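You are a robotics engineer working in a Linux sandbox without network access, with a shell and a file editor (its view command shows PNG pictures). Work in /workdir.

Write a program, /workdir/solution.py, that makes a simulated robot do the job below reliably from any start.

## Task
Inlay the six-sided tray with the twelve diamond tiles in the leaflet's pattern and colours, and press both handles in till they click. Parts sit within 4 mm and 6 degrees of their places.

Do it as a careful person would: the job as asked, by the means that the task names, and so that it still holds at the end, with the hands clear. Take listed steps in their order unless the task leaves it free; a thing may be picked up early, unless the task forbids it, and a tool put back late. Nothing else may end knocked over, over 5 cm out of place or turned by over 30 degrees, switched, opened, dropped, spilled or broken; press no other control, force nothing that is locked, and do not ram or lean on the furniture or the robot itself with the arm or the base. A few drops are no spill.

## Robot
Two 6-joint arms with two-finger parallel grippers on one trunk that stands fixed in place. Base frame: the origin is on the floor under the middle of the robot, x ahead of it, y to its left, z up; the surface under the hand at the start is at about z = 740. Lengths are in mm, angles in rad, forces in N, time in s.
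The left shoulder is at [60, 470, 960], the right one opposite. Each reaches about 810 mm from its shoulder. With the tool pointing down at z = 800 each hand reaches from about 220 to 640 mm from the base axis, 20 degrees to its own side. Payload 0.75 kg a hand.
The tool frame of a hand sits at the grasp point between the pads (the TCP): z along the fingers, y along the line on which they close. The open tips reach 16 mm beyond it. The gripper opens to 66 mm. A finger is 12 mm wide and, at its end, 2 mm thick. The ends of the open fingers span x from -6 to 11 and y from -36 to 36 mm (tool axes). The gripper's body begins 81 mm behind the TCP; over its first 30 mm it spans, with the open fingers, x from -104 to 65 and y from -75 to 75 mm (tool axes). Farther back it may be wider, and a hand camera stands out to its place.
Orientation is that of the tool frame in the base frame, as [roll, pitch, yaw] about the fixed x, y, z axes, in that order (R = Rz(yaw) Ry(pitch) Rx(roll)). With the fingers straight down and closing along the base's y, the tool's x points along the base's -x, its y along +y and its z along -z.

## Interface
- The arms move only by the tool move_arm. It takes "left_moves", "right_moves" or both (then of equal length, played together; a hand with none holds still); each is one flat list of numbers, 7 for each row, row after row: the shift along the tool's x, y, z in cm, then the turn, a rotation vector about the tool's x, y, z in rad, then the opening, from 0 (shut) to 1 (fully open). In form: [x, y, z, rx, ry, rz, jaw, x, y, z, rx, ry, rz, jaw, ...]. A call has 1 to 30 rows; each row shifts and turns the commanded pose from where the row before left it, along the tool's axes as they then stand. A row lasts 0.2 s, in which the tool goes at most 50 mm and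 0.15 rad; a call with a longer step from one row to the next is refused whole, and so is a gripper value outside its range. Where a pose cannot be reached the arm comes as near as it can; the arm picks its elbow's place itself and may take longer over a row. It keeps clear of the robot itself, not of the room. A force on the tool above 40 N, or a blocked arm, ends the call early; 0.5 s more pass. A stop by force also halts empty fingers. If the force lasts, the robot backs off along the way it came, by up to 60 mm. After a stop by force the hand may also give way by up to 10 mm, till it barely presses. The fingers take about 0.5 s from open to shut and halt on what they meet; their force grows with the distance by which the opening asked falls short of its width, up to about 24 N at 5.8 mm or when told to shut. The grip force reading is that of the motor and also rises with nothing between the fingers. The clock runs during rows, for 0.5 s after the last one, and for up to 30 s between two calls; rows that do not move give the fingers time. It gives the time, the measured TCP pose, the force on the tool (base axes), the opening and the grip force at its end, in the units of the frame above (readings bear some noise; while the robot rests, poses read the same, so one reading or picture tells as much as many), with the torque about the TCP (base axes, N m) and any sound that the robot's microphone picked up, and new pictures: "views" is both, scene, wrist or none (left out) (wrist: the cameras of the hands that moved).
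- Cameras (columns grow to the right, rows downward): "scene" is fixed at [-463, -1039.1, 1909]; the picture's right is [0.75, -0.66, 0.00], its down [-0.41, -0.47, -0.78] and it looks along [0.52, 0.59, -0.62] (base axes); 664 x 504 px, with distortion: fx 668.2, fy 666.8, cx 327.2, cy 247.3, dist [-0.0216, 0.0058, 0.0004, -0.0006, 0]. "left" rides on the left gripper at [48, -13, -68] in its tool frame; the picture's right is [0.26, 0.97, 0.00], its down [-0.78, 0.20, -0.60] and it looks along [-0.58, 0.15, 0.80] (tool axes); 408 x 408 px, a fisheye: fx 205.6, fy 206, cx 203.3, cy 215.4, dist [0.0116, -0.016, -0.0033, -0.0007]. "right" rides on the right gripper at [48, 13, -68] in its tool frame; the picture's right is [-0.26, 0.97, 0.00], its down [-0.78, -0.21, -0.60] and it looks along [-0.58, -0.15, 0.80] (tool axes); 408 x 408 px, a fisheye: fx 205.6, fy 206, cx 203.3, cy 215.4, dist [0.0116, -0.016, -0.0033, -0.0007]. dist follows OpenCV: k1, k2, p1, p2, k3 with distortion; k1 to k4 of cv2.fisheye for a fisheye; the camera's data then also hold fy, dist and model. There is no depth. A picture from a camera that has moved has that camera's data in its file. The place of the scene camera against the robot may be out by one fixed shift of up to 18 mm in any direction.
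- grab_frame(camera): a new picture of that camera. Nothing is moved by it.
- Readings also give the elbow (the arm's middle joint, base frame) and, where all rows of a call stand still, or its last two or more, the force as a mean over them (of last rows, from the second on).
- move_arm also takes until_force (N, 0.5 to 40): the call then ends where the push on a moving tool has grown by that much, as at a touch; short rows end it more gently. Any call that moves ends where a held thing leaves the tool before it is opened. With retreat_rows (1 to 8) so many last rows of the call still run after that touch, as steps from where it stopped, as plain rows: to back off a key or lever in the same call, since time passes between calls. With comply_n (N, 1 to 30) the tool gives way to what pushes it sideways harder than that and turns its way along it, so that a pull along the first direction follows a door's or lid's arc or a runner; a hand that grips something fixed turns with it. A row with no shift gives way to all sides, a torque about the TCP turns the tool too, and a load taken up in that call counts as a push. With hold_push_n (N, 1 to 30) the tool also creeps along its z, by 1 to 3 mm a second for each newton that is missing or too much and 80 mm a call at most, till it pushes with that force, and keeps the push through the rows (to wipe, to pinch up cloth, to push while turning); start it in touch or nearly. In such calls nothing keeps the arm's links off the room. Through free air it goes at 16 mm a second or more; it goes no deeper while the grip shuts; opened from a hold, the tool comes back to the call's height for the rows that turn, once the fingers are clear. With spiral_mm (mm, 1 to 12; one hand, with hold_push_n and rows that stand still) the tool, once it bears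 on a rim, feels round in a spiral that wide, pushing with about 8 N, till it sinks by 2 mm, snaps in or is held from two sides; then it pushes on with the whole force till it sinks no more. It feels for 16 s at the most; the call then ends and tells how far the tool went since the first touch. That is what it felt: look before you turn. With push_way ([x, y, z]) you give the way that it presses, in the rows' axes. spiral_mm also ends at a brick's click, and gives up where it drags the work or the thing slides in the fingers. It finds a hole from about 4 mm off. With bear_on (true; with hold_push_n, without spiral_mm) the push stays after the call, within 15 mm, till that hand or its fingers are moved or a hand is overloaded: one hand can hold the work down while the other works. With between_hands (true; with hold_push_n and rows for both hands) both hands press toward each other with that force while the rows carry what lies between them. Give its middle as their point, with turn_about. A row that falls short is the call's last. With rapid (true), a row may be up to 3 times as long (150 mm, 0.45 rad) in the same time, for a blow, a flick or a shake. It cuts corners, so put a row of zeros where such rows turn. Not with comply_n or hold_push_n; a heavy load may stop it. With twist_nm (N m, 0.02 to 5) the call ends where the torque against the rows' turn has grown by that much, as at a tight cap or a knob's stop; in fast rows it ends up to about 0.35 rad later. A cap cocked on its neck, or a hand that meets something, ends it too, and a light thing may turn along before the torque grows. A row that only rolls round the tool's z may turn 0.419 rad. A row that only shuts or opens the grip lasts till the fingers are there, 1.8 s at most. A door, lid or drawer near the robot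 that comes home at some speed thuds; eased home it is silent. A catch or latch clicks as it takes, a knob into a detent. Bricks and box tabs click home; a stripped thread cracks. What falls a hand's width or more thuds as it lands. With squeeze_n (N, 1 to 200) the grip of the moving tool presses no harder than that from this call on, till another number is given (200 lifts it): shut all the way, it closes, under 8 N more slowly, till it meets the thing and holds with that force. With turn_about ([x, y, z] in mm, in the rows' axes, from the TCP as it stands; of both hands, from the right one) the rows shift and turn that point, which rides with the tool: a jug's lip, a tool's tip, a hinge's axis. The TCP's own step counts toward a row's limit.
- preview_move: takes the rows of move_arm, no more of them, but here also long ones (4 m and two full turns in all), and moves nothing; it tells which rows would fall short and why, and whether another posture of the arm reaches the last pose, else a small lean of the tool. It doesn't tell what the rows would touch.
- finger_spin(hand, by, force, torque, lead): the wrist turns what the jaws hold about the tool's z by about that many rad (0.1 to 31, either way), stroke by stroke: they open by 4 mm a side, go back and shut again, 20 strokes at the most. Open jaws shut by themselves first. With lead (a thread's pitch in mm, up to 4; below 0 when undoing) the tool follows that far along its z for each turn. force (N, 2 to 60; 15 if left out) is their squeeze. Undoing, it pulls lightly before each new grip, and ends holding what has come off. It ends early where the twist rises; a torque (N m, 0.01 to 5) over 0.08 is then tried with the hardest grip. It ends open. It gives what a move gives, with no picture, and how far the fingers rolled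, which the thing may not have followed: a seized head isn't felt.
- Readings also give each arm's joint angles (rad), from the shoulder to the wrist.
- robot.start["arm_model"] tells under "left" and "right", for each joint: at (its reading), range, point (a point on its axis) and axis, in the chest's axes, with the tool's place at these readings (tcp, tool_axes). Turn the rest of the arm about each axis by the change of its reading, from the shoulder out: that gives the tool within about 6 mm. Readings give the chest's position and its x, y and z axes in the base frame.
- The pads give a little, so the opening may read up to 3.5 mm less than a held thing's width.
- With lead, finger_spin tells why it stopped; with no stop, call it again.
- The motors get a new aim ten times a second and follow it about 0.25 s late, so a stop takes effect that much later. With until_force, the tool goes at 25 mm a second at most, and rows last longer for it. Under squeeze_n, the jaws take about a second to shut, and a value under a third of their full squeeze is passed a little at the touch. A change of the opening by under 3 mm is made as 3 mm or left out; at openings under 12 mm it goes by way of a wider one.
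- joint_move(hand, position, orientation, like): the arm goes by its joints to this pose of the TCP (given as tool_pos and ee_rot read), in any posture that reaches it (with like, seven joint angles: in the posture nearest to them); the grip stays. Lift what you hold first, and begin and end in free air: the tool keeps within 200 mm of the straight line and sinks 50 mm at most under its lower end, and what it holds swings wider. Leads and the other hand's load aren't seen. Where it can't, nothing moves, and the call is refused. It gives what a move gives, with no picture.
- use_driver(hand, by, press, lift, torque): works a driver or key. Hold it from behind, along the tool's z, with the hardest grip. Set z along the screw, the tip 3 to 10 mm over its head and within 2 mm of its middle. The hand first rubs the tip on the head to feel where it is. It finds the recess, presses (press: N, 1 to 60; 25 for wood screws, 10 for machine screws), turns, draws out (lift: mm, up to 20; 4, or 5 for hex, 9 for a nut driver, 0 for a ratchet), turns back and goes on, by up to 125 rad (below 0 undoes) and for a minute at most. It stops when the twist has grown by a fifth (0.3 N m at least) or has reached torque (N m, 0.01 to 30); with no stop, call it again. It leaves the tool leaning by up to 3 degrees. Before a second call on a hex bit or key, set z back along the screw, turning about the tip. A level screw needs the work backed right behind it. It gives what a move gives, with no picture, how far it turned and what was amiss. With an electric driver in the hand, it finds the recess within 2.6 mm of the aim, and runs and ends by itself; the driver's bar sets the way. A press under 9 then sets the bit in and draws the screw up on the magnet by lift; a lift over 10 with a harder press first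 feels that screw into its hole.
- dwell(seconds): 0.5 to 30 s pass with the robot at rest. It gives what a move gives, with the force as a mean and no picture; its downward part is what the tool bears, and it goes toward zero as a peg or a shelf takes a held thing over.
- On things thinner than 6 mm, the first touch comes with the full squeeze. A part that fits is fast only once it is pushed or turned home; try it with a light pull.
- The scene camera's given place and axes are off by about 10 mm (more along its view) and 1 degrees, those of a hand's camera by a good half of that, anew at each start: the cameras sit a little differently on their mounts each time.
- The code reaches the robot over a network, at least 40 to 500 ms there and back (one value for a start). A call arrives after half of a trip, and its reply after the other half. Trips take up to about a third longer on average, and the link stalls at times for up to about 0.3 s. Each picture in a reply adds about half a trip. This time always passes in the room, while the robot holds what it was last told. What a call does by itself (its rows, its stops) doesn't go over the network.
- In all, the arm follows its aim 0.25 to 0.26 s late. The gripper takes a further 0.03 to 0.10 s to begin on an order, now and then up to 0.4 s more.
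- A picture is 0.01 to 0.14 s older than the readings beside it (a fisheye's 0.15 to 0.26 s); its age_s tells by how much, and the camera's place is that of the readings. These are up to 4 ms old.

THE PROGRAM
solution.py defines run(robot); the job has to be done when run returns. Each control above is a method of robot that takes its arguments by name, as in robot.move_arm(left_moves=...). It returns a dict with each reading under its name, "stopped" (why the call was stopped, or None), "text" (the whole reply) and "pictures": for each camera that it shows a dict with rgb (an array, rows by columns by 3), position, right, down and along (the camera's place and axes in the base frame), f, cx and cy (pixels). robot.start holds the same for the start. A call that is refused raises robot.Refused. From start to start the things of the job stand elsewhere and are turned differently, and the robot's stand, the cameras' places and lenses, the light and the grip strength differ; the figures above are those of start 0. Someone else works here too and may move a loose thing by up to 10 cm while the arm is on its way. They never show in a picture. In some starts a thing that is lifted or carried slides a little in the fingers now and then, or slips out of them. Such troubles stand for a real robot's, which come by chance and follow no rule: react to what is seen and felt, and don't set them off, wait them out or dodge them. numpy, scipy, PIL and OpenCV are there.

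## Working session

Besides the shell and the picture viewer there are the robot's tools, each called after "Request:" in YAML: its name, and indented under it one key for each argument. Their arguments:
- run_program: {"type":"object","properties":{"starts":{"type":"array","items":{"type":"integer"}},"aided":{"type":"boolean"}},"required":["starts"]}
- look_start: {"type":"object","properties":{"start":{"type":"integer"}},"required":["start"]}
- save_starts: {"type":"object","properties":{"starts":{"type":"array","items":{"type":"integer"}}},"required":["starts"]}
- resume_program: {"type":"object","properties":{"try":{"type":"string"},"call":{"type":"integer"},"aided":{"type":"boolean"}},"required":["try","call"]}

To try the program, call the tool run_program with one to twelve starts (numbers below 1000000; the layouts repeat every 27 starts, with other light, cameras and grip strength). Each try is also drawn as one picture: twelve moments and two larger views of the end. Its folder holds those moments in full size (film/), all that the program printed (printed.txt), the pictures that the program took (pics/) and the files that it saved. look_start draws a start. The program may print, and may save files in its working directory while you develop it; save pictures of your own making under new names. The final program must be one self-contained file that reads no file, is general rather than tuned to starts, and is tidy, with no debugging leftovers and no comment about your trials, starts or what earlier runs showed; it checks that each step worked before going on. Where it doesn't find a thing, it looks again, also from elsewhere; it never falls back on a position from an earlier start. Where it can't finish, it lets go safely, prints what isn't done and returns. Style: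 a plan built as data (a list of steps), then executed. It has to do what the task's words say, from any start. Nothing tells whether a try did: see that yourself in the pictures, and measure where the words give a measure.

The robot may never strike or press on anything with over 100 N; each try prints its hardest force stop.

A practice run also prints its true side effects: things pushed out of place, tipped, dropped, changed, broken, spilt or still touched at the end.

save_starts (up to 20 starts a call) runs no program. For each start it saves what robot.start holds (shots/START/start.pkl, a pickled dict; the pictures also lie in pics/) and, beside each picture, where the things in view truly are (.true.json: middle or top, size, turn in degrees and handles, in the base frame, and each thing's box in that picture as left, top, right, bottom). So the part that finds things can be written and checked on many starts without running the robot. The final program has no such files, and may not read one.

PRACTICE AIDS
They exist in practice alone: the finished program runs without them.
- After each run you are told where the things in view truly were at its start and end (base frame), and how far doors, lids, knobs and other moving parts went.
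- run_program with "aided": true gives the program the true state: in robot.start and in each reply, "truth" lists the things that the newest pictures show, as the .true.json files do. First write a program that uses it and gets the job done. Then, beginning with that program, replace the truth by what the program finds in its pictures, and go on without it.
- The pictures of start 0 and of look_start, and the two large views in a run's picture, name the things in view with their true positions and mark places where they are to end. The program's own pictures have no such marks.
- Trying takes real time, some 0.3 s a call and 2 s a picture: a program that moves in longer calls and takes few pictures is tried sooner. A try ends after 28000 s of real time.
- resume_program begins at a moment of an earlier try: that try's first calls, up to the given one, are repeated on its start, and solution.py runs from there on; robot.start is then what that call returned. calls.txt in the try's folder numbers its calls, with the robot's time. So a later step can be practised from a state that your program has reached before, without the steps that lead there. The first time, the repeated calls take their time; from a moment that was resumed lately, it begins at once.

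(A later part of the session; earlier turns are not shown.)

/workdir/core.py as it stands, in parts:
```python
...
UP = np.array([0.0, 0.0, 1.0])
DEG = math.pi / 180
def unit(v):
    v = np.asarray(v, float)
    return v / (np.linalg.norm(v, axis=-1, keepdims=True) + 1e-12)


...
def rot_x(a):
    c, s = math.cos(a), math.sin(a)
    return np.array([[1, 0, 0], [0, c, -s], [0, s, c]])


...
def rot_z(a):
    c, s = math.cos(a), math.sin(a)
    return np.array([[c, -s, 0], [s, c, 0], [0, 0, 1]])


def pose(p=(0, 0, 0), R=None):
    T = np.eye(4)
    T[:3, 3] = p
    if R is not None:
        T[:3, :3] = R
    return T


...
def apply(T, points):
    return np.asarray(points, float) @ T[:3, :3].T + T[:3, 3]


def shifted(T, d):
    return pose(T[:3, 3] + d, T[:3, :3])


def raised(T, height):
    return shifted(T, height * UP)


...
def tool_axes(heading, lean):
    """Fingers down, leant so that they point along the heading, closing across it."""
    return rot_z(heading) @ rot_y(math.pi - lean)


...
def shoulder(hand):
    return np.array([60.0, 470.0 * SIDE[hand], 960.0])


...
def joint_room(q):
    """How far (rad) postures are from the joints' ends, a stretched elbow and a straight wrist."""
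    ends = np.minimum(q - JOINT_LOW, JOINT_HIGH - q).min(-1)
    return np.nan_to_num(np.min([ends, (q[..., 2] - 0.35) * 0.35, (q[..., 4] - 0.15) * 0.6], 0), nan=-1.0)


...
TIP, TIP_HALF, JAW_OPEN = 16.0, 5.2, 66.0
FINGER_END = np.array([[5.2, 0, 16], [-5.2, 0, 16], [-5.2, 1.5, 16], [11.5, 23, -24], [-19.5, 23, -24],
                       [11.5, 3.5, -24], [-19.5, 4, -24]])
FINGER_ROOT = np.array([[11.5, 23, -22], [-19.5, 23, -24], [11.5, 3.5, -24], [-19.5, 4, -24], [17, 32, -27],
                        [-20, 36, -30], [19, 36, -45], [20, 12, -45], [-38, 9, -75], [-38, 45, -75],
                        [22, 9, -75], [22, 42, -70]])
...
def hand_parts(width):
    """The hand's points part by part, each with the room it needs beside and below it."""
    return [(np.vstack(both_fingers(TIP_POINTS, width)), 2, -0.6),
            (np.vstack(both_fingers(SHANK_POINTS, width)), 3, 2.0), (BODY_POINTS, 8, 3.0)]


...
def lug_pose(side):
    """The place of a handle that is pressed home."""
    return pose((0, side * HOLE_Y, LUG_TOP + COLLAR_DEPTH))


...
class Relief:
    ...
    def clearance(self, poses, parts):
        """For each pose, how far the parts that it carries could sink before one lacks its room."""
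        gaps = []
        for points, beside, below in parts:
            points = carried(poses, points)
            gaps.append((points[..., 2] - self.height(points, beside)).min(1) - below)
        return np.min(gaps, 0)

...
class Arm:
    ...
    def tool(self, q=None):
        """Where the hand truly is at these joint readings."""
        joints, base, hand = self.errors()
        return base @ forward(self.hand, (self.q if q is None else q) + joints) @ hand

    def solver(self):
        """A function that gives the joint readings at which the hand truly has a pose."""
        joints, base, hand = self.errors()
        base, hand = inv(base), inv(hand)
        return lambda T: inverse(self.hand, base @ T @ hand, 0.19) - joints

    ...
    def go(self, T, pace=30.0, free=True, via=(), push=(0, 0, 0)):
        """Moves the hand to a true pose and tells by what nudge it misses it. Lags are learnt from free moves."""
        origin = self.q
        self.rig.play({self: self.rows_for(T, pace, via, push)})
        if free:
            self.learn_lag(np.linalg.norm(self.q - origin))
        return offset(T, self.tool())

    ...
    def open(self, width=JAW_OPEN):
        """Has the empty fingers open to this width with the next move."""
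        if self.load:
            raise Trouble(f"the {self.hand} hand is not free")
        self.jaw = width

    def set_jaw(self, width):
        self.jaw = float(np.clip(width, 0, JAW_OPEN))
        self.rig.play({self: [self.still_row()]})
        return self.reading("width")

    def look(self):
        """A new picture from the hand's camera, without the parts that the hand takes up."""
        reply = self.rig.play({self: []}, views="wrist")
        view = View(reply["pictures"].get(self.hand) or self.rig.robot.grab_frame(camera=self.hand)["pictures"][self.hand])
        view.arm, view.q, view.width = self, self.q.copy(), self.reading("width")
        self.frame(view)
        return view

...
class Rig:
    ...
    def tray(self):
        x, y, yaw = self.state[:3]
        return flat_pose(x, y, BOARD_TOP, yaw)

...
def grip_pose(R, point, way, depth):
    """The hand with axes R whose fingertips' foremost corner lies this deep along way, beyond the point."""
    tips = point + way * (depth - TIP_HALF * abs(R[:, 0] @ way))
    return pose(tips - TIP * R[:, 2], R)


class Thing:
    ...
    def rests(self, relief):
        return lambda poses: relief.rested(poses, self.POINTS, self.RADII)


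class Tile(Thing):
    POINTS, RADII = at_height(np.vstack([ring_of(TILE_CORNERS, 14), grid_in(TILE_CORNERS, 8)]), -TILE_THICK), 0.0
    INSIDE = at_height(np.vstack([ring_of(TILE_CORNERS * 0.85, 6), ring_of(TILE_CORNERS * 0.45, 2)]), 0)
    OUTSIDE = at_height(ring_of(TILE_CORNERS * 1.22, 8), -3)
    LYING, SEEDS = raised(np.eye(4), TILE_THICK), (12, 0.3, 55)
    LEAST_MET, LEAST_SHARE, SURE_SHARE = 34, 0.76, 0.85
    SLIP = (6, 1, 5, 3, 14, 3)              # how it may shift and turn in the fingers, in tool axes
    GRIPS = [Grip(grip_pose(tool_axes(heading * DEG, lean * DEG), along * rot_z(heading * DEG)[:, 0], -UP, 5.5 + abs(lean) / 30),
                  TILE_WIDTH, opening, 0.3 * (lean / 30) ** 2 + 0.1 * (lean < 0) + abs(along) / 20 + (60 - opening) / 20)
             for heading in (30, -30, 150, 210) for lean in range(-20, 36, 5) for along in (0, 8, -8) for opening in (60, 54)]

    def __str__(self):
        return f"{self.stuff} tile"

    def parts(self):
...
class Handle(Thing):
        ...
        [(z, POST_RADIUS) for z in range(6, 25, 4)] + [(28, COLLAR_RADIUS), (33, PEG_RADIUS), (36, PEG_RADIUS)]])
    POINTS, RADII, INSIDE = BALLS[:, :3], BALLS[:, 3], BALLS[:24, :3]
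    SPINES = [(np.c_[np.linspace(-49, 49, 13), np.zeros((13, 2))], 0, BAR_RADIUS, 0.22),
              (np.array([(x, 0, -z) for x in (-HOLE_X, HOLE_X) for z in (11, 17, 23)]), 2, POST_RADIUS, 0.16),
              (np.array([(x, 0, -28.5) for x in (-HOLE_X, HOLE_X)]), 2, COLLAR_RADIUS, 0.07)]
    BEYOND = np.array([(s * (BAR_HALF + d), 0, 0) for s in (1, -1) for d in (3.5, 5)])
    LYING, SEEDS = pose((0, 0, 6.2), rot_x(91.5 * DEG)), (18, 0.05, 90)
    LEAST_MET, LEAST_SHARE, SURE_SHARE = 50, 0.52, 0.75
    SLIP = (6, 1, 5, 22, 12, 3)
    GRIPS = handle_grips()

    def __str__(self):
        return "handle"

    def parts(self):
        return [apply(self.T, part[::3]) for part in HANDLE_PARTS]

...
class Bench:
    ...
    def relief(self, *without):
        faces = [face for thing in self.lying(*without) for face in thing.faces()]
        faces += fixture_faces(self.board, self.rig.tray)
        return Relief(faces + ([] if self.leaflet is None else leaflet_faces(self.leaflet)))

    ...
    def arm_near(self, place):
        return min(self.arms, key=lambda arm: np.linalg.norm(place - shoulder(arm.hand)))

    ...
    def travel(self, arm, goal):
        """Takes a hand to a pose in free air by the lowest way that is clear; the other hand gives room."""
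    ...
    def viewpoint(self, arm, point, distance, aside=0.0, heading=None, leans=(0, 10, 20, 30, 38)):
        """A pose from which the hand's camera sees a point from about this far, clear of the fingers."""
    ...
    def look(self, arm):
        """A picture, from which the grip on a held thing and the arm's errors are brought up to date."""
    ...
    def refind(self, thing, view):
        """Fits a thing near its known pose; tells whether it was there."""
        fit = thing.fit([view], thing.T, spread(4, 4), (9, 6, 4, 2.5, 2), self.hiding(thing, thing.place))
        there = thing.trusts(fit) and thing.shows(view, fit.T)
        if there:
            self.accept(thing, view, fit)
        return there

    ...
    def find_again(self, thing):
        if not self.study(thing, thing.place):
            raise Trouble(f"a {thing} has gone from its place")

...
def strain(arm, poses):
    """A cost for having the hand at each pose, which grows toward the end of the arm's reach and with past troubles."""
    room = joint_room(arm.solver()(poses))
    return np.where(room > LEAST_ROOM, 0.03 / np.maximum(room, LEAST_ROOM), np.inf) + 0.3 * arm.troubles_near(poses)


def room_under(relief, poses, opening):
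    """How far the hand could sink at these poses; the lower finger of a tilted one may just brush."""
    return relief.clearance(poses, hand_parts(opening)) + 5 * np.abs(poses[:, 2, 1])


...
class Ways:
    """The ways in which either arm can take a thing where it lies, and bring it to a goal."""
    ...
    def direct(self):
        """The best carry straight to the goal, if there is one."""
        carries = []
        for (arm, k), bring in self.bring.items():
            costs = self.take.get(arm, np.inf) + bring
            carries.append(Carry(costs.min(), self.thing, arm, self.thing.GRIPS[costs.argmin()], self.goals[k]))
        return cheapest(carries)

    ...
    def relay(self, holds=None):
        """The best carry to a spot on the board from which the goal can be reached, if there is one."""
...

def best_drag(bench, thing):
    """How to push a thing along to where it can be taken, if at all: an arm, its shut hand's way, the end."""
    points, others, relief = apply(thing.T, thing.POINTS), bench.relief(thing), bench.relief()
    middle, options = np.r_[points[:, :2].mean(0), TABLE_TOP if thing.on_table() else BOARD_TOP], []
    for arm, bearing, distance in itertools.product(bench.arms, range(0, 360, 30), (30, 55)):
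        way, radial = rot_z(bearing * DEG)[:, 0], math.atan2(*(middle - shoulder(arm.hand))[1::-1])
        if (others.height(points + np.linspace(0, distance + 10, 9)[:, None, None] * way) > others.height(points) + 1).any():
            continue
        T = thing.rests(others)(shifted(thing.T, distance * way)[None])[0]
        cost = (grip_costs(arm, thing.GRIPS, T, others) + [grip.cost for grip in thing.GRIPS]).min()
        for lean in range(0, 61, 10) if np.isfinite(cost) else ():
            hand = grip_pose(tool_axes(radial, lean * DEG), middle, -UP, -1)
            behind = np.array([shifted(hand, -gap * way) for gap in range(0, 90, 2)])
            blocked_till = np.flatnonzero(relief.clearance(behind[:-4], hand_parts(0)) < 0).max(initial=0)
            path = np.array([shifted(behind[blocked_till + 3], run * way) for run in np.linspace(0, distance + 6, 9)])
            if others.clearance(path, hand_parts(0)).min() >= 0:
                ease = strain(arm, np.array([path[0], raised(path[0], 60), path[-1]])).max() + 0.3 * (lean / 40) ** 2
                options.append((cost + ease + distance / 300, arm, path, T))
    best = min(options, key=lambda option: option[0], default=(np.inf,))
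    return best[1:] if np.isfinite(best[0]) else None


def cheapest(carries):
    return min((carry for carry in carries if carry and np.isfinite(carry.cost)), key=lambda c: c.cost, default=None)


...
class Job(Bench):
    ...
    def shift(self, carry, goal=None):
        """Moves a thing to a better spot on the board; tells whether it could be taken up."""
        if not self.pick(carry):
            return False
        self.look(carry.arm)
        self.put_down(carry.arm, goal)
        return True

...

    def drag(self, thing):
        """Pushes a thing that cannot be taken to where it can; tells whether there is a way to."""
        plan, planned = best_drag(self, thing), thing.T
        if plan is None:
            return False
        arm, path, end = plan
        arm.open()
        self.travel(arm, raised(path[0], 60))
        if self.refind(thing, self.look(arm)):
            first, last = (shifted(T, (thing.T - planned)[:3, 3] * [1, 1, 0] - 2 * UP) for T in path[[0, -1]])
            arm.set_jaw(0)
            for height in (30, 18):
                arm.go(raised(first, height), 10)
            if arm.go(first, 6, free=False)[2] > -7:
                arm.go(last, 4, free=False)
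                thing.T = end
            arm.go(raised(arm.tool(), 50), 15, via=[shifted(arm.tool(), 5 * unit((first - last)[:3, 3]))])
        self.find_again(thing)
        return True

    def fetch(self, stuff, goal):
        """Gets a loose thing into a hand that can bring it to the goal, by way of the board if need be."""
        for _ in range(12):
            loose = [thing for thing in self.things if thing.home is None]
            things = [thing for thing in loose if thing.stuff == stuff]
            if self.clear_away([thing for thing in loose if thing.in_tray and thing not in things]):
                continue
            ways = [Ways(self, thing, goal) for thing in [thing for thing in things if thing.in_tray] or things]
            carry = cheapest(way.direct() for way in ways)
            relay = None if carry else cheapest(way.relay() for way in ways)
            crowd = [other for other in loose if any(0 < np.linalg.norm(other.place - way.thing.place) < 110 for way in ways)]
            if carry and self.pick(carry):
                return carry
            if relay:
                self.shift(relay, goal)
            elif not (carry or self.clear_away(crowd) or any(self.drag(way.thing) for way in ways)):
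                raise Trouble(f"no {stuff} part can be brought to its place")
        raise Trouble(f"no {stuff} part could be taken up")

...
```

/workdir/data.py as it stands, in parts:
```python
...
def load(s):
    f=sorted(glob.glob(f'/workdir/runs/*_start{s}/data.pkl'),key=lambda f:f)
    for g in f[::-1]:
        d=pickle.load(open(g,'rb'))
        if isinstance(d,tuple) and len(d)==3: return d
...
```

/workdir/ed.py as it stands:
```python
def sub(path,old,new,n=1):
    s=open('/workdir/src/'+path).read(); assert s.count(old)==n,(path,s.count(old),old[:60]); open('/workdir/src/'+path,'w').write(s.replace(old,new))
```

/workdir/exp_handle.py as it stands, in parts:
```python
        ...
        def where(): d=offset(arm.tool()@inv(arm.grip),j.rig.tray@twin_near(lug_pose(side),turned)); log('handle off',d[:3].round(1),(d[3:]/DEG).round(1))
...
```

```bash
cd /workdir && python - <<'E'
s=open('src/h_plan.py').read()
a=s.index("def best_drag"); b=s.index("def cheapest")
s=s[:a]+'''def best_rake(bench, thing):
    """How to draw a thing nearer with the shut fingers, if there is room: an arm, its first pose and its shift."""
    arm, others, points = bench.arm_near(thing.place), bench.relief(thing), apply(thing.T, thing.POINTS)
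    radial, firsts, shifts, costs = math.atan2(*(thing.place - shoulder(arm.hand))[1::-1]), [], [], []
    for turn, distance in itertools.product((0, 35, -35), (45, 25)):
        way = -rot_z(radial + turn * DEG)[:, 0]
        if (others.height(points + np.linspace(0, distance + 10, 9)[:, None, None] * way) <= others.height(points) + 1).all():
            for hook, lean, roll in itertools.product(apply(thing.T, thing.INSIDE[1::3]), range(0, 46, 5), (0, 90, 180, 270)):
                beyond = np.r_[hook[:2], others.height(hook)] - thing.HOOK_ROOM * way
                firsts.append(grip_pose(tool_axes(radial, lean * DEG) @ rot_z(roll * DEG), beyond, -UP, -1.5))
                shifts.append((distance + 8) * way)
                costs.append(np.linalg.norm(np.cross(way, hook - points.mean(0))) / 50 - distance / 50 + (lean / 60) ** 2)
    if not costs:
        return None
    firsts, lasts = np.array(firsts), np.array([shifted(T, shift) for T, shift in zip(firsts, shifts)])
    costs = costs + strain(arm, firsts) + np.where(bench.relief().clearance(firsts, hand_parts(0)) < 0, np.inf, 0)
    costs[others.clearance(lasts, hand_parts(0)) < 0] = np.inf
    return (arm, firsts[costs.argmin()], shifts[costs.argmin()]) if np.isfinite(costs.min()) else None


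'''+s[b:]
open('src/h_plan.py','w').write(s)
s=open('src/i_job.py').read()
a=s.index("    def drag("); b=s.index("    def fetch(")
s=s[:a]+'''    def rake(self, thing):
        """Draws a thing nearer that cannot be taken where it lies; tells whether there is a way to."""
        plan = best_rake(self, thing)
        if plan is None:
            return False
        (arm, T, shift), planned = plan, thing.place
        arm.open()
        self.travel(arm, raised(T, 60))
        self.refind(thing, self.look(arm))
        T = shifted(T, (thing.place - planned) * [1, 1, 0] - 2.5 * UP)
        arm.set_jaw(0)
        for height in (30, 18):
            arm.go(raised(T, height), 10)
        if arm.go(T, 6, free=False)[2] > -7:
            arm.go(shifted(T, shift), 4, free=False)
        arm.go(raised(arm.tool(), 50), 15, via=[shifted(arm.tool(), -5 * unit(shift))])
        self.find_again(thing)
        return True

'''+s[b:]
s=s.replace("self.drag(way.thing)","self.rake(way.thing)")
open('src/i_job.py','w').write(s)
from ed import sub
sub('f_find.py','''    SLIP = (6, 1, 5, 3, 14, 3)   ''','''    HOOK_ROOM = 45                          # how far beyond a point of it the fingers come down to rake it
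    SLIP = (6, 1, 5, 3, 14, 3)   ''')
sub('f_find.py','''    SLIP = (6, 1, 5, 22, 12, 3)''','''    HOOK_ROOM, SLIP = 19, (6, 1, 5, 22, 12, 3)''')
s=open('dev.py').read(); open('dev.py','w').write(s.replace("'drag'","'rake'"))
E
./build.sh; cat > t27.py <<'E'
import pickle,time
from core import *
j,n=pickle.load(open('runs/029_start3/cp_fit_handleright.pkl','rb')); print(n)
h=[t for t in j.things if isinstance(t,Handle) and t.home is None][0]; T0=h.T
for dx in (0,-20,10,20,30):
    h.T=shifted(T0,(dx,0,0)); t=time.time(); p=best_rake(j,h); w=Ways(j,h,raised(j.rig.tray@lug_pose(-1),4)); c=w.direct() or w.relay(); print(dx,'take',c and c.cost,round(time.time()-t,1),end=' ')
    if p: arm,T,s=p; print(arm.hand,apply(T,TIP*UP).round(0),math.acos(-T[2,2])/DEG,T[:3,0].round(1),s.round(0))
    else: print(None)
for side in(1,-1):
    arm=j.arms[side<0]; place=apply(j.rig.tray @ lug_pose(side), -12 * UP)
    for a in (0,.3*side,-.3*side):
        T=j.viewpoint(arm,place,135,heading=-side*20*DEG,aside=a); print(side,a,((T@arm.mount)[:3,3]-place).round(0))
E
python t27.py
```

```text
586
0 take None 0.7 None
-20 take 1.564381365335649 0.4 None
10 take None 0.7 None
20 take None 0.7 None
30 take None 0.6 None
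1 0 [-25.   9. 132.]
1 0.3 [-37. -27. 127.]
1 -0.3 [-11.  44. 127.]
-1 0 [-46. -17. 126.]
-1 -0.3 [-76.  13. 111.]
-1 0.3 [-31. -52. 121.]
```

```bash
cd /workdir && python - <<'E'
s=open('src/h_plan.py').read()
a=s.index("def best_rake"); b=s.index("def cheapest")
s=s[:a]+'''def best_rake(bench, thing):
    """How to draw a thing nearer with the shut fingers, if there is room: an arm, its first pose and its shift."""
    arm, relief, others = bench.arm_near(thing.place), bench.relief(), bench.relief(thing)
    radial, points = math.atan2(*(thing.place - shoulder(arm.hand))[1::-1]), apply(thing.T, thing.POINTS)
    hands = np.array([grip_pose(tool_axes(radial, lean * DEG) @ rot_z(roll * DEG), np.zeros(3), -UP, -1.5)
                      for lean in range(0, 46, 5) for roll in range(0, 360, 45)])
    best = (np.inf, None)
    for turn, distance, hook in itertools.product((0, 35, -35), (45, 25), apply(thing.T, thing.INSIDE[1::3])):
        way = -rot_z(radial + turn * DEG)[:, 0]
        if (others.height(points + np.linspace(0, distance + 10, 9)[:, None, None] * way) > others.height(points) + 1).any():
            continue
        for gap in range(14, 51, 6):
            firsts, shift = pose(np.r_[hook[:2], others.height(hook)] - gap * way) @ hands, (distance + 8) * way
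            costs = strain(arm, firsts) + 1 + hands[:, 2, 2] + (gap - distance + np.cross(way, hook - points.mean(0))[2] ** 2 / 40) / 50
            for k in np.flatnonzero(costs < best[0]):
                if costs[k] < best[0] and min(relief.clearance(firsts[[k]], hand_parts(0)),
                                              others.clearance(pose(shift) @ firsts[[k]], hand_parts(0))) >= 0:
                    best = (costs[k], (arm, firsts[k], shift))
    return best[1]


'''+s[b:]
open('src/h_plan.py','w').write(s)
from ed import sub
sub('f_find.py','''    HOOK_ROOM = 45                          # how far beyond a point of it the fingers come down to rake it
''','')
sub('f_find.py','''    HOOK_ROOM, SLIP = 19, (6''','''    SLIP = (6''')
E
./build.sh; python t27.py | head -6
```

```text
586
0 take None 0.6 None
-20 take 1.564381365335649 0.6 None
10 take None 0.5 None
20 take None 0.5 None
30 take None 0.5 None
```

```bash
cd /workdir && cat > t28.py <<'E'
import pickle,time
from core import *
j,n=pickle.load(open('runs/029_start3/cp_fit_handleright.pkl','rb'))
thing=[t for t in j.things if isinstance(t,Handle) and t.home is None][0]; arm=j.arms[1]
points, others, relief = apply(thing.T, thing.POINTS), j.relief(thing), j.relief()
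radial=math.atan2(*(thing.place - shoulder(arm.hand))[1::-1]); way=-rot_z(radial)[:,0]
hook=apply(thing.T, thing.INSIDE[-2]); print(hook, apply(thing.T,thing.INSIDE[1::3])[:,1].round(), FINGER_END.round(1).tolist(),FINGER_ROOT.round(1).tolist())
for gap in (14,20,26):
  for lean in (30,35,40,45):
    out=[]
    for roll in (0,45,90,180):
        T=grip_pose(tool_axes(radial, lean * DEG) @ rot_z(roll * DEG), np.r_[hook[:2],740]-gap*way, -UP, -1.5)
        out.append((roll,[round(float(relief.clearance(T[None],[p])[0])) for p in hand_parts(0)],round(float(others.clearance(shifted(T,33*way)[None],hand_parts(0))[0])),round(float(joint_room(arm.solver()(T))),2)))
    print(gap,lean,out)
E
python t28.py
```

```text
[ 718.25772137 -252.79871844  749.63211029] [-169. -181. -193. -205. -217. -229. -241. -253.] [[5.2, 0.0, 16.0], [-5.2, 0.0, 16.0], [-5.2, 1.5, 16.0], [11.5, 23.0, -24.0], [-19.5, 23.0, -24.0], [11.5, 3.5, -24.0], [-19.5, 4.0, -24.0]] [[11.5, 23.0, -22.0], [-19.5, 23.0, -24.0], [11.5, 3.5, -24.0], [-19.5, 4.0, -24.0], [17.0, 32.0, -27.0], [-20.0, 36.0, -30.0], [19.0, 36.0, -45.0], [20.0, 12.0, -45.0], [-38.0, 9.0, -75.0], [-38.0, 45.0, -75.0], [22.0, 9.0, -75.0], [22.0, 42.0, -70.0]]
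14 30 [(0, [-13, -8, 17], 2, -0.1), (45, [-13, -8, 13], 1, -0.11), (90, [-12, -11, 13], 1, -0.1), (180, [-14, -9, 4], 2, -0.05)]
14 35 [(0, [-13, -9, 9], -3, 0.02), (45, [-13, -9, 4], -8, 0.02), (90, [-12, -12, 3], 1, 0.02), (180, [-14, -10, -8], 2, 0.05)]
14 40 [(0, [-11, -10, 1], -11, 0.08), (45, [-13, -10, -4], -16, 0.08), (90, [-12, -13, -7], -7, 0.08), (180, [-13, -11, -20], -8, 0.1)]
14 45 [(0, [-12, -10, -6], -18, 0.1), (45, [-12, -10, -12], -24, 0.1), (90, [-13, -14, -17], -17, 0.1), (180, [-13, -12, -33], -21, 0.09)]
20 30 [(0, [-11, -8, 17], 2, -0.1), (45, [-12, -8, 13], 1, -0.11), (90, [-15, -10, 13], 1, -0.11), (180, [-11, -9, 4], 2, -0.11)]
20 35 [(0, [-11, -9, 9], -3, -0.03), (45, [-12, -9, 4], -8, -0.03), (90, [-15, -11, 3], 1, -0.02), (180, [-11, -10, -8], 2, 0.01)]
20 40 [(0, [-11, -10, 1], -11, 0.05), (45, [-12, -10, -4], -16, 0.05), (90, [-15, -12, -7], -7, 0.05), (180, [-11, -11, -20], -8, 0.07)]
20 45 [(0, [-11, -10, -6], -18, 0.09), (45, [-12, -10, -12], -24, 0.09), (90, [-15, -13, -17], -17, 0.09), (180, [-11, -12, -33], -21, 0.1)]
26 30 [(0, [-14, -6, 17], 2, -1.0), (45, [-14, -8, 13], 1, -1.0), (90, [-15, -9, 25], 1, -0.11), (180, [-14, -9, 4], 2, -0.11)]
26 35 [(0, [-14, -7, 9], -3, -0.09), (45, [-14, -7, 4], -8, -0.09), (90, [-15, -10, 9], 1, -0.07), (180, [-14, -10, -8], 2, -0.04)]
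26 40 [(0, [-14, -7, 1], -11, 0.01), (45, [-14, -7, -4], -16, 0.01), (90, [-15, -10, -7], -7, 0.02), (180, [-14, -11, -20], -8, 0.04)]
26 45 [(0, [-14, -8, -6], -18, 0.07), (45, [-14, -8, -12], -24, 0.06), (90, [-15, -12, -17], -17, 0.06), (180, [-14, -11, -33], -21, 0.08)]
```

```bash
cd /workdir && cat > t28.py <<'E'
import pickle,time
from core import *
j,n=pickle.load(open('runs/029_start3/cp_fit_handleright.pkl','rb'))
thing=[t for t in j.things if isinstance(t,Handle) and t.home is None][0]; arm=j.arms[1]
others=j.relief(thing); T=thing.rests(others)(thing.T[None])[0]; print(T[:3,3])
rows=[]
for turn, lean, back,x,depth in itertools.product(range(-130, 131, 5), range(-40, 41, 10), (0, math.pi),(0,20,-20,43,-43),(2.5,3.5,5.5)):
    R = rot_x(turn * DEG) @ tool_axes(back, lean * DEG)
    P=T@grip_pose(R, np.array([x, 0, 0]), rot_x(turn * DEG) @ -UP, depth)
    if P[2,2]>-.5: continue
    rows.append((turn,lean,back,x,depth,P))
P=np.array([r[-1] for r in rows]); room=joint_room(arm.solver()(P)); gap=room_under(others,P,24)
for lim in (0,-1.5,-3):
  for xs in (20,43):
    ok=(gap>lim)&np.array([abs(r[3])<=xs for r in rows]); k=np.argsort(-np.where(ok,room,-9))[:3]
    print(lim,xs,[(rows[i][:5],round(room[i],2),round(math.acos(-P[i,2,2])/DEG)) for i in k])
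P=T@np.array([g.T for g in thing.GRIPS]); room=joint_room(arm.solver()(P)); gap=np.array([room_under(others,p[None],g.opening)[0] for p,g in zip(P,thing.GRIPS)])
for i in np.argsort(-np.where(gap>0,room,-9))[:5]: print(round(room[i],3),thing.GRIPS[i][1:],P[i,:3,2].round(2),P[i,:3,3].round())
E
python t28.py
```

```text
[ 718.42407132 -210.81669664  748.27121826]
0 20 [((-50, 10, 3.141592653589793, 20, 2.5), np.float64(0.12), 40), ((-55, 20, 3.141592653589793, 20, 2.5), np.float64(0.1), 38), ((-55, -20, 0, 20, 2.5), np.float64(0.1), 38)]
0 43 [((-50, -10, 0, 43, 2.5), np.float64(0.16), 40), ((-50, 10, 3.141592653589793, 43, 2.5), np.float64(0.15), 40), ((-50, -10, 0, 43, 3.5), np.float64(0.15), 40)]
-1.5 20 [((-50, -10, 0, 20, 2.5), np.float64(0.12), 40), ((-50, 10, 3.141592653589793, 20, 2.5), np.float64(0.12), 40), ((-50, 10, 3.141592653589793, 20, 3.5), np.float64(0.11), 40)]
-1.5 43 [((-50, -10, 0, 43, 2.5), np.float64(0.16), 40), ((-50, 10, 3.141592653589793, 43, 2.5), np.float64(0.15), 40), ((-50, -10, 0, 43, 3.5), np.float64(0.15), 40)]
-3 20 [((-50, -10, 0, 20, 2.5), np.float64(0.12), 40), ((-50, -10, 0, 20, 3.5), np.float64(0.12), 40), ((-50, 10, 3.141592653589793, 20, 2.5), np.float64(0.12), 40)]
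-3 43 [((-50, -10, 0, 43, 2.5), np.float64(0.16), 40), ((-50, 10, 3.141592653589793, 43, 2.5), np.float64(0.15), 40), ((-50, -10, 0, 43, 3.5), np.float64(0.15), 40)]
0.025 (12.0, 24, 0.7611838078626811, False) [ 0.46  0.32 -0.83] [ 713. -236.  759.]
0.023 (12.0, 24, 0.7611838078626811, False) [ 0.46  0.32 -0.83] [ 713. -236.  759.]
0.022 (13.8, 26, 2.0, False) [ 0.76 -0.02 -0.65] [ 735. -247.  757.]
0.018 (12.0, 24, 1.01, False) [ 0.43  0.48 -0.77] [ 713. -239.  759.]
0.001 (13.8, 26, 2.0, False) [ 0.76 -0.02 -0.65] [ 738. -247.  756.]
```

```bash
cd /workdir && ls && wc -l src/*.py && cat build.sh && cat t28.py
```

```text
__pycache__
an1.py
an2.py
an3.py
an4.py
an5.py
an6.py
an7.py
an8.py
build.sh
collect.py
core.py
core_old.py
data.py
dbg.py
dev.py
ed.py
exp_handle.py
fake.py
lib.py
mont.py
pics
plot.py
runs
rv.py
shots
show.py
show_old.py
solution.py
src
src_v25
src_v27
st.py
start0
t1.py
t10.py
t11.py
t12.py
t13.py
t14.py
t15.py
t16.py
t17.py
t18.py
t19.py
t2.py
t20.py
t21.py
t22.py
t23.py
t24.py
t25.py
t26.py
t27.py
t28.py
t3.py
t4.py
t5.py
t6.py
t7.py
t8.py
t9.py
tr.py
tr2.py
v
vw.py
z.py
zoom.py
   115 src/a_geom.py
    56 src/b_kin.py
   317 src/c_shapes.py
   221 src/d_vision.py
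   281 src/e_arm.py
   262 src/f_find.py
   330 src/g_bench.py
   201 src/h_plan.py
   540 src/i_job.py
  2323 total
#!/bin/sh
cd /workdir; cat src/*.py > core.py
import pickle,time
from core import *
j,n=pickle.load(open('runs/029_start3/cp_fit_handleright.pkl','rb'))
thing=[t for t in j.things if isinstance(t,Handle) and t.home is None][0]; arm=j.arms[1]
others=j.relief(thing); T=thing.rests(others)(thing.T[None])[0]; print(T[:3,3])
rows=[]
for turn, lean, back,x,depth in itertools.product(range(-130, 131, 5), range(-40, 41, 10), (0, math.pi),(0,20,-20,43,-43),(2.5,3.5,5.5)):
    R = rot_x(turn * DEG) @ tool_axes(back, lean * DEG)
    P=T@grip_pose(R, np.array([x, 0, 0]), rot_x(turn * DEG) @ -UP, depth)
    if P[2,2]>-.5: continue
    rows.append((turn,lean,back,x,depth,P))
P=np.array([r[-1] for r in rows]); room=joint_room(arm.solver()(P)); gap=room_under(others,P,24)
for lim in (0,-1.5,-3):
  for xs in (20,43):
    ok=(gap>lim)&np.array([abs(r[3])<=xs for r in rows]); k=np.argsort(-np.where(ok,room,-9))[:3]
    print(lim,xs,[(rows[i][:5],round(room[i],2),round(math.acos(-P[i,2,2])/DEG)) for i in k])
P=T@np.array([g.T for g in thing.GRIPS]); room=joint_room(arm.solver()(P)); gap=np.array([room_under(others,p[None],g.opening)[0] for p,g in zip(P,thing.GRIPS)])
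for i in np.argsort(-np.where(gap>0,room,-9))[:5]: print(round(room[i],3),thing.GRIPS[i][1:],P[i,:3,2].round(2),P[i,:3,3].round())
```

```bash
cd /workdir && cat src/f_find.py
```

```text
# ---------------------------------------------------------------- finding things


def fit_mount(arm, views):
    """Finds where the camera sits on the hand from the dark outline of the open fingers."""
    nominal, edges = CAMERA_MOUNT[arm.hand], finger_edges(views[0].width)
    for view in views:
        view.T, view.usable = nominal, view.lit
    light = cv2.GaussianBlur(np.log(np.mean([view.rgb.mean(2) for view in views], 0) + 10), (0, 0), 1.5)
    shifts = np.array(list(itertools.product(np.arange(-18, 18.1, 1.5), repeat=3)))
    outside, inside = (view.sample(view.project(edges[::3, POINT] + way * edges[::3, OUT] + shifts[:, None]), light)
                       for way in (2.0, -1.0))
    rating = np.minimum(outside - inside, 0.9).sum(1)
    best = [shifts[np.argmax(rating - 99 * (shifts[:, 2] != depth))] for depth in np.unique(shifts[:, 2])[::2]]
    fit = max((fit_edges(views, edges, np.eye(4), spread(8, 0.7), (5, 3, 2, 2), start=pose(shift)) for shift in best),
              key=lambda f: f.met)
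    arm.mount = inv(fit.T) @ nominal
    for view in views:
        arm.frame(view)
    return fit


def grid_in(outline, step):
    """Points spread over a convex outline."""
    low, high = outline.min(0), outline.max(0)
    points = np.array(list(itertools.product(*(np.arange(a + (b - a) % step / 2, b, step) for a, b in zip(low, high)))))
    return points[(at_height(points, 0.5) @ prism(outline, 0, 1)[:, :3].T + prism(outline, 0, 1)[:, 3]).max(1) < 0]


def ring_of(outline, count):
    return np.vstack([np.linspace(a, b, count, endpoint=False) for a, b in zip(outline, np.roll(outline, -1, 0))])


def best_views(views, place, count):
    """The views that show the surroundings of a place best."""
    around = place + at_height(grid_in(hexagon(50), 20), 0)
    merit = [view.sees(view.project(around)).mean() ** 2 / np.linalg.norm(view.T[:3, 3] - place) for view in views]
    return [views[k] for k in np.argsort(merit)[::-1][:count] if merit[k] > 0]


TRAY_RIM = at_height(np.vstack([ring_of(hexagon(106), 8)]
                               + [grid_in(rectangle(-50, 50, s * 117, s * 133), 12) for s in (1, -1)]), RIM_TOP)
TRAY_IN = np.vstack([TRAY_RIM, at_height(ring_of(hexagon(60), 3), RIM_TOP)])
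TRAY_OUT = at_height(np.array([p for p in ring_of(hexagon(124), 9) if abs(p[1]) < 120]
                              + [(x, s * 147) for x in range(-50, 51, 12) for s in (1, -1)]), RIM_TOP / 2)


def spot_tray(view, centre, half):
    """The tray's rough pose by its dark wood, and how well it matches (0 to 1)."""
    def rate(poses):
        return (agreement([view], "walnut", carried(poses, TRAY_IN))
                - agreement([view], "walnut", carried(poses, TRAY_OUT))) / 2
    places = seeds([view], "walnut", centre + RIM_TOP * UP, half, 55, 0.15, 120, 3) + [centre + RIM_TOP * UP]
    return search(rate, [pose(p - RIM_TOP * UP) for p in places], (25, 25, 3, 1, 1, 5), 400, 12)


def fit_tray(rig, view, solids, starts=None):
    """Fits the tray in a view, from as many starts as the doubt about it calls for."""
    tray, doubt = rig.tray, rig.sighting(view)[1]
    wide = math.sqrt(doubt[0, 0] + doubt[1, 1])
    pixels = 3 * wide * view.focal[0] / np.linalg.norm(view.T[:3, 3] - tray[:3, 3])
    reaches = [r for r in (10, 6) if r < 1.6 * pixels] + [4, 2.5, 2]
    starts = starts or [tray] + [shifted(tray, wide * rot_z(k * 60 * DEG)[0]) for k in range(6) if wide > 4]

    def hiding(T):
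        return [placed(solid, T) for solid in TRAY_SOLIDS] + [placed(solid, T @ inv(tray)) for solid in solids]
    return max((fit_edges([view], TRAY_EDGES, tray, np.linalg.inv(doubt), reaches, hiding, start=start)
                for start in starts), key=lambda fit: fit.met)


def read_leaflet(views, board):
    """The leaflet's pose, the colour that it gives the tiles of each lie, and how well that matches."""
    spots = at_height(np.vstack([ring_of(TILE_CORNERS * 0.6, 1), [[0, 0]]]), 0)
    points = [drawn(np.vstack([apply(slot_pose(slot), spots) for slot in SLOTS if lie_of(slot) == lie])) for lie in LIES]
    schemes = list(itertools.permutations(COLOURS))

    def rate_schemes(poses):
        shown = {colour: [agreement(views, colour, carried(poses, p)) for p in points] for colour in ("blue", "green")}
        return np.array([sum(3 * shown[colour][scheme.index(colour)] - sum(shown[colour]) for colour in shown)
                         for scheme in schemes]) / (8 * len(views))
    starts = np.array([flat_pose(board[0, 3] + x, board[1, 3] + y, TABLE_TOP, yaw * DEG)
                       for x in range(240, 420, 9) for y in range(-240, 241, 6) for yaw in range(-21, 22, 7)])
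    starts = starts[np.argsort(-rate_schemes(starts).max(0))[:30]]
    T, rating = search(lambda poses: rate_schemes(poses).max(0), starts, (5, 4, 1, 0, 0, 4), 300, 8)
    return T, dict(zip(LIES, schemes[rate_schemes(T[None]).argmax()])), rating


# The hand's pose in the thing's frame, the jaws' widths shut and open, a cost, and whether it serves to fit the thing.
Grip = namedtuple("Grip", "T width opening cost fitting", defaults=[True])


def grip_pose(R, point, way, depth):
    """The hand with axes R whose fingertips' foremost corner lies this deep along way, beyond the point."""
    tips = point + way * (depth - TIP_HALF * abs(R[:, 0] @ way))
    return pose(tips - TIP * R[:, 2], R)


class Thing:
    """A loose part. One that lies in the tray keeps its pose in the tray's frame."""

    def __init__(self, rig, stuff, T):
        self.rig, self.stuff, self.home, self.in_tray = rig, stuff, None, False
        self.T, self.moves, self.shoves = T, 0, 0

    @property
    def T(self):
        return self.rig.tray @ self.kept if self.in_tray else self.kept

    @T.setter
    def T(self, T):
        local = inv(self.rig.tray) @ T
        self.in_tray = np.linalg.norm(local[:2, 3]) < LUG_OUT
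        self.kept = local if self.in_tray else T

    @property
    def place(self):
        return self.T[:3, 3]

    @property
    def held(self):
        return any(arm.load is self for arm in self.rig.arms)

    def trusts(self, fit):
        return fit.share >= self.LEAST_SHARE and fit.met >= self.LEAST_MET

    def shows(self, view, T):
        """Whether the view has the thing's colour at this pose."""
        return agreement([view], self.stuff, apply(T, self.INSIDE)[None])[0] > -0.3

    def on_table(self):
        return (apply(self.T, self.POINTS)[:, 2] - self.RADII).min() < (TABLE_TOP + BOARD_TOP) / 2

    def rests(self, relief):
        return lambda poses: relief.rested(poses, self.POINTS, self.RADII)


class Tile(Thing):
    POINTS, RADII = at_height(np.vstack([ring_of(TILE_CORNERS, 14), grid_in(TILE_CORNERS, 8)]), -TILE_THICK), 0.0
    INSIDE = at_height(np.vstack([ring_of(TILE_CORNERS * 0.85, 6), ring_of(TILE_CORNERS * 0.45, 2)]), 0)
    OUTSIDE = at_height(ring_of(TILE_CORNERS * 1.22, 8), -3)
    LYING, SEEDS = raised(np.eye(4), TILE_THICK), (12, 0.3, 55)
    LEAST_MET, LEAST_SHARE, SURE_SHARE = 34, 0.76, 0.85
    SLIP = (6, 1, 5, 3, 14, 3)              # how it may shift and turn in the fingers, in tool axes
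    GRIPS = [Grip(grip_pose(tool_axes(heading * DEG, lean * DEG), along * rot_z(heading * DEG)[:, 0], -UP, 5.5 + abs(lean) / 30),
                  TILE_WIDTH, opening, 0.3 * (lean / 30) ** 2 + 0.1 * (lean < 0) + abs(along) / 20 + (60 - opening) / 20)
             for heading in (30, -30, 150, 210) for lean in range(-20, 36, 5) for along in (0, 8, -8) for opening in (60, 54)]

    def __str__(self):
        return f"{self.stuff} tile"

    def parts(self):
        return [apply(self.T, np.vstack([at_height(TILE_CORNERS, z) for z in (0, -TILE_THICK)]))]

    def faces(self):
        return np.split(self.parts()[0], 2)

    def solids(self):
        return [placed(TILE_SOLID, self.T)]

    def match(self, views, poses):
        inside = np.vstack([self.INSIDE, self.INSIDE - TILE_THICK * UP]) if self.held else self.INSIDE
        return (agreement(views, self.stuff, carried(poses, inside))
                - agreement(views, self.stuff, carried(poses, self.OUTSIDE))) / (2 * len(views))

    def judge(self, view, edges, inner, outer):
        """Takes a step for the tile's edge if what lies inside it is like the face farther in."""
        face = view.project(edges[:, POINT] - 5 * edges[:, OUT])[:, None]
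        gap = np.log(view.sample(inner) + 12) - np.log(view.sample(face) + 12)
        light = gap.mean(2)
        unlike = (light / 0.3) ** 2 + ((gap - light[..., None]) ** 2).sum(2) / 0.14 ** 2
        return np.exp(-0.5 * unlike * view.sees(face)) * (0.75 + 0.25 * view.sample(inner, view.evidence(self.stuff)))

    def fit(self, views, T, info, reaches=(6, 4, 2.5, 2), solids=()):
        return fit_edges(views, HELD_TILE_EDGES if self.held else TILE_EDGES, T, info, reaches, solids, self.judge)

    def guesses(self, views, place, relief):
        """Poses near a place that suit the colours in the views: lying flat first, then leaning."""
        def rate(poses):
            return self.match(views, poses)
        flat = [pose(place, rot_z(yaw * DEG)) for yaw in range(0, 180, 15)]
        yield search(rate, flat, (9, 9, 0, 0, 0, 10), 200, 8, self.rests(relief))[0]
        for way in range(0, 360, 60):
            tilt = rot(25 * DEG * rot_z(way * DEG)[0])
            leaning = [pose(place, tilt @ T[:3, :3]) for T in flat]
            yield search(rate, leaning, (8, 8, 0, 6, 6, 10), 200, 8, self.rests(relief))[0]


def handle_grips():
    grips = []
    for turn, lean, back in itertools.product(range(-130, 131, 10), range(-20, 41, 10), (0, math.pi)):
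        R = rot_x(turn * DEG) @ tool_axes(back, lean * DEG)
        for depth, x in itertools.product((3.5, 5.5, 10.0), (0, 20, -20)):
            shallow = max(0.0, 6 - depth + TIP_HALF * math.sin(abs(lean) * DEG))
            if shallow < 4 and (x == 0 or depth == 5.5):
                grips.append(Grip(grip_pose(R, np.array([x, 0, 0]), rot_x(turn * DEG) @ -UP, depth), 12.0, 24,
                                  0.3 * (lean / 30) ** 2 + 0.1 * shallow + abs(x) / 50, abs(turn) >= 40 and x == 0))
    for turn, side, x, back in itertools.product(range(30, 181, 10), (1, -1), (HOLE_X, -HOLE_X), (1, -1)):
        R = rot_x(side * turn * DEG) @ tool_axes(back * math.pi / 2, 0)
        across = rot_x(side * math.pi / 2) @ -UP
        if 60 <= turn <= 120:
            T = grip_pose(R, np.array([x, 0, -16.5 - (90 - turn) / 12]), across, 5.0)
            grips.append(Grip(T, 2 * POST_RADIUS, 22, 0.6 + 0.3 * ((turn - 90) / 30) ** 2, False))
        for way, depth in ((R[:, 2], 5.0), (across, 6.2)):
            grips.append(Grip(grip_pose(R, np.array([x, 0, -28.5]), way, depth), 2 * COLLAR_RADIUS, 26, 2.0, False))
    return grips


class Handle(Thing):
    BALLS = np.array([(x, 0, 0, BAR_RADIUS + 0.4) for x in np.linspace(-46, 46, 24)] + [
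        (x, 0, -z, radius) for x in (-HOLE_X, HOLE_X) for z, radius in
        [(z, POST_RADIUS) for z in range(6, 25, 4)] + [(28, COLLAR_RADIUS), (33, PEG_RADIUS), (36, PEG_RADIUS)]])
    POINTS, RADII, INSIDE = BALLS[:, :3], BALLS[:, 3], BALLS[:24, :3]
    SPINES = [(np.c_[np.linspace(-49, 49, 13), np.zeros((13, 2))], 0, BAR_RADIUS, 0.22),
              (np.array([(x, 0, -z) for x in (-HOLE_X, HOLE_X) for z in (11, 17, 23)]), 2, POST_RADIUS, 0.16),
              (np.array([(x, 0, -28.5) for x in (-HOLE_X, HOLE_X)]), 2, COLLAR_RADIUS, 0.07)]
    BEYOND = np.array([(s * (BAR_HALF + d), 0, 0) for s in (1, -1) for d in (3.5, 5)])
    LYING, SEEDS = pose((0, 0, 6.2), rot_x(91.5 * DEG)), (18, 0.05, 90)
    LEAST_MET, LEAST_SHARE, SURE_SHARE = 50, 0.52, 0.75
    SLIP = (6, 1, 5, 22, 12, 3)
    GRIPS = handle_grips()

    def __str__(self):
        return "handle"

    def parts(self):
        return [apply(self.T, part[::3]) for part in HANDLE_PARTS]

    def faces(self):
        return [at_height(hexagon(r * 0.95), r) + p for p, r in zip(apply(self.T, self.POINTS), self.RADII)]

    def solids(self):
        return [placed(prism(rectangle(-BAR_HALF, BAR_HALF, -BAR_RADIUS, BAR_RADIUS), -BAR_RADIUS, BAR_RADIUS), self.T)] + [
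            placed(prism(hexagon(COLLAR_RADIUS) + [x, 0], -COLLAR_DEPTH, 0), self.T) for x in (-HOLE_X, HOLE_X)]

    def match(self, views, poses):
        """How well each pose puts brass on the handle's rods and none beside them."""
        total = -0.1 * agreement(views, "brass", carried(poses, self.BEYOND))
        for view, (spine, axis, radius, weight) in itertools.product(views, self.SPINES):
            middle = carried(poses, spine)
            across = unit(np.cross(poses[:, None, :3, axis], middle - view.T[:3, 3]))
            for sign, reach in ((1, radius - 1.8), (-1, radius + 2.5)):
                total += sign * weight * agreement([view], "brass", np.hstack([middle + reach * across, middle - reach * across]))
        return total / len(views)

    @staticmethod
    def judge(view, edges, inner, outer):
        brass = view.evidence("brass")
        is_peg = edges[:, EDGE, None] >= FIRST_PEG
        return np.where(is_peg, 0.8, 0.6 + 0.4 * view.sample(inner, brass)) * (0.6 - 0.4 * view.sample(outer, brass))

    def fit(self, views, T, info, reaches=(6, 4, 2.5, 2), solids=()):
        return fit_edges(views, handle_edges, T, info, reaches, solids, self.judge)

    def guesses(self, views, place, relief):
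        """The poses near a place that suit the colours in the views best, standing, leaning or lying."""
        def rate(poses):
            return self.match(views, poses)
        found = [search(rate, [pose(place, rot_z(yaw * DEG) @ rot_x(roll * DEG)) for yaw in range(first, first + 180, 12)],
                        (16, 16, 0, 2, 2, 8), 300, 7, self.rests(relief)) for roll in (0, 60, 90, 125) for first in (-45, 135)]
        found = [search(rate, [T], (3, 3, 4, 6, 6, 3), 200, 9) for T, _ in sorted(found, key=lambda f: -f[1])[:3]]
        return [T for T, rating in sorted(found, key=lambda f: -f[1]) if rating > max(f[1] for f in found) - 0.04]
```

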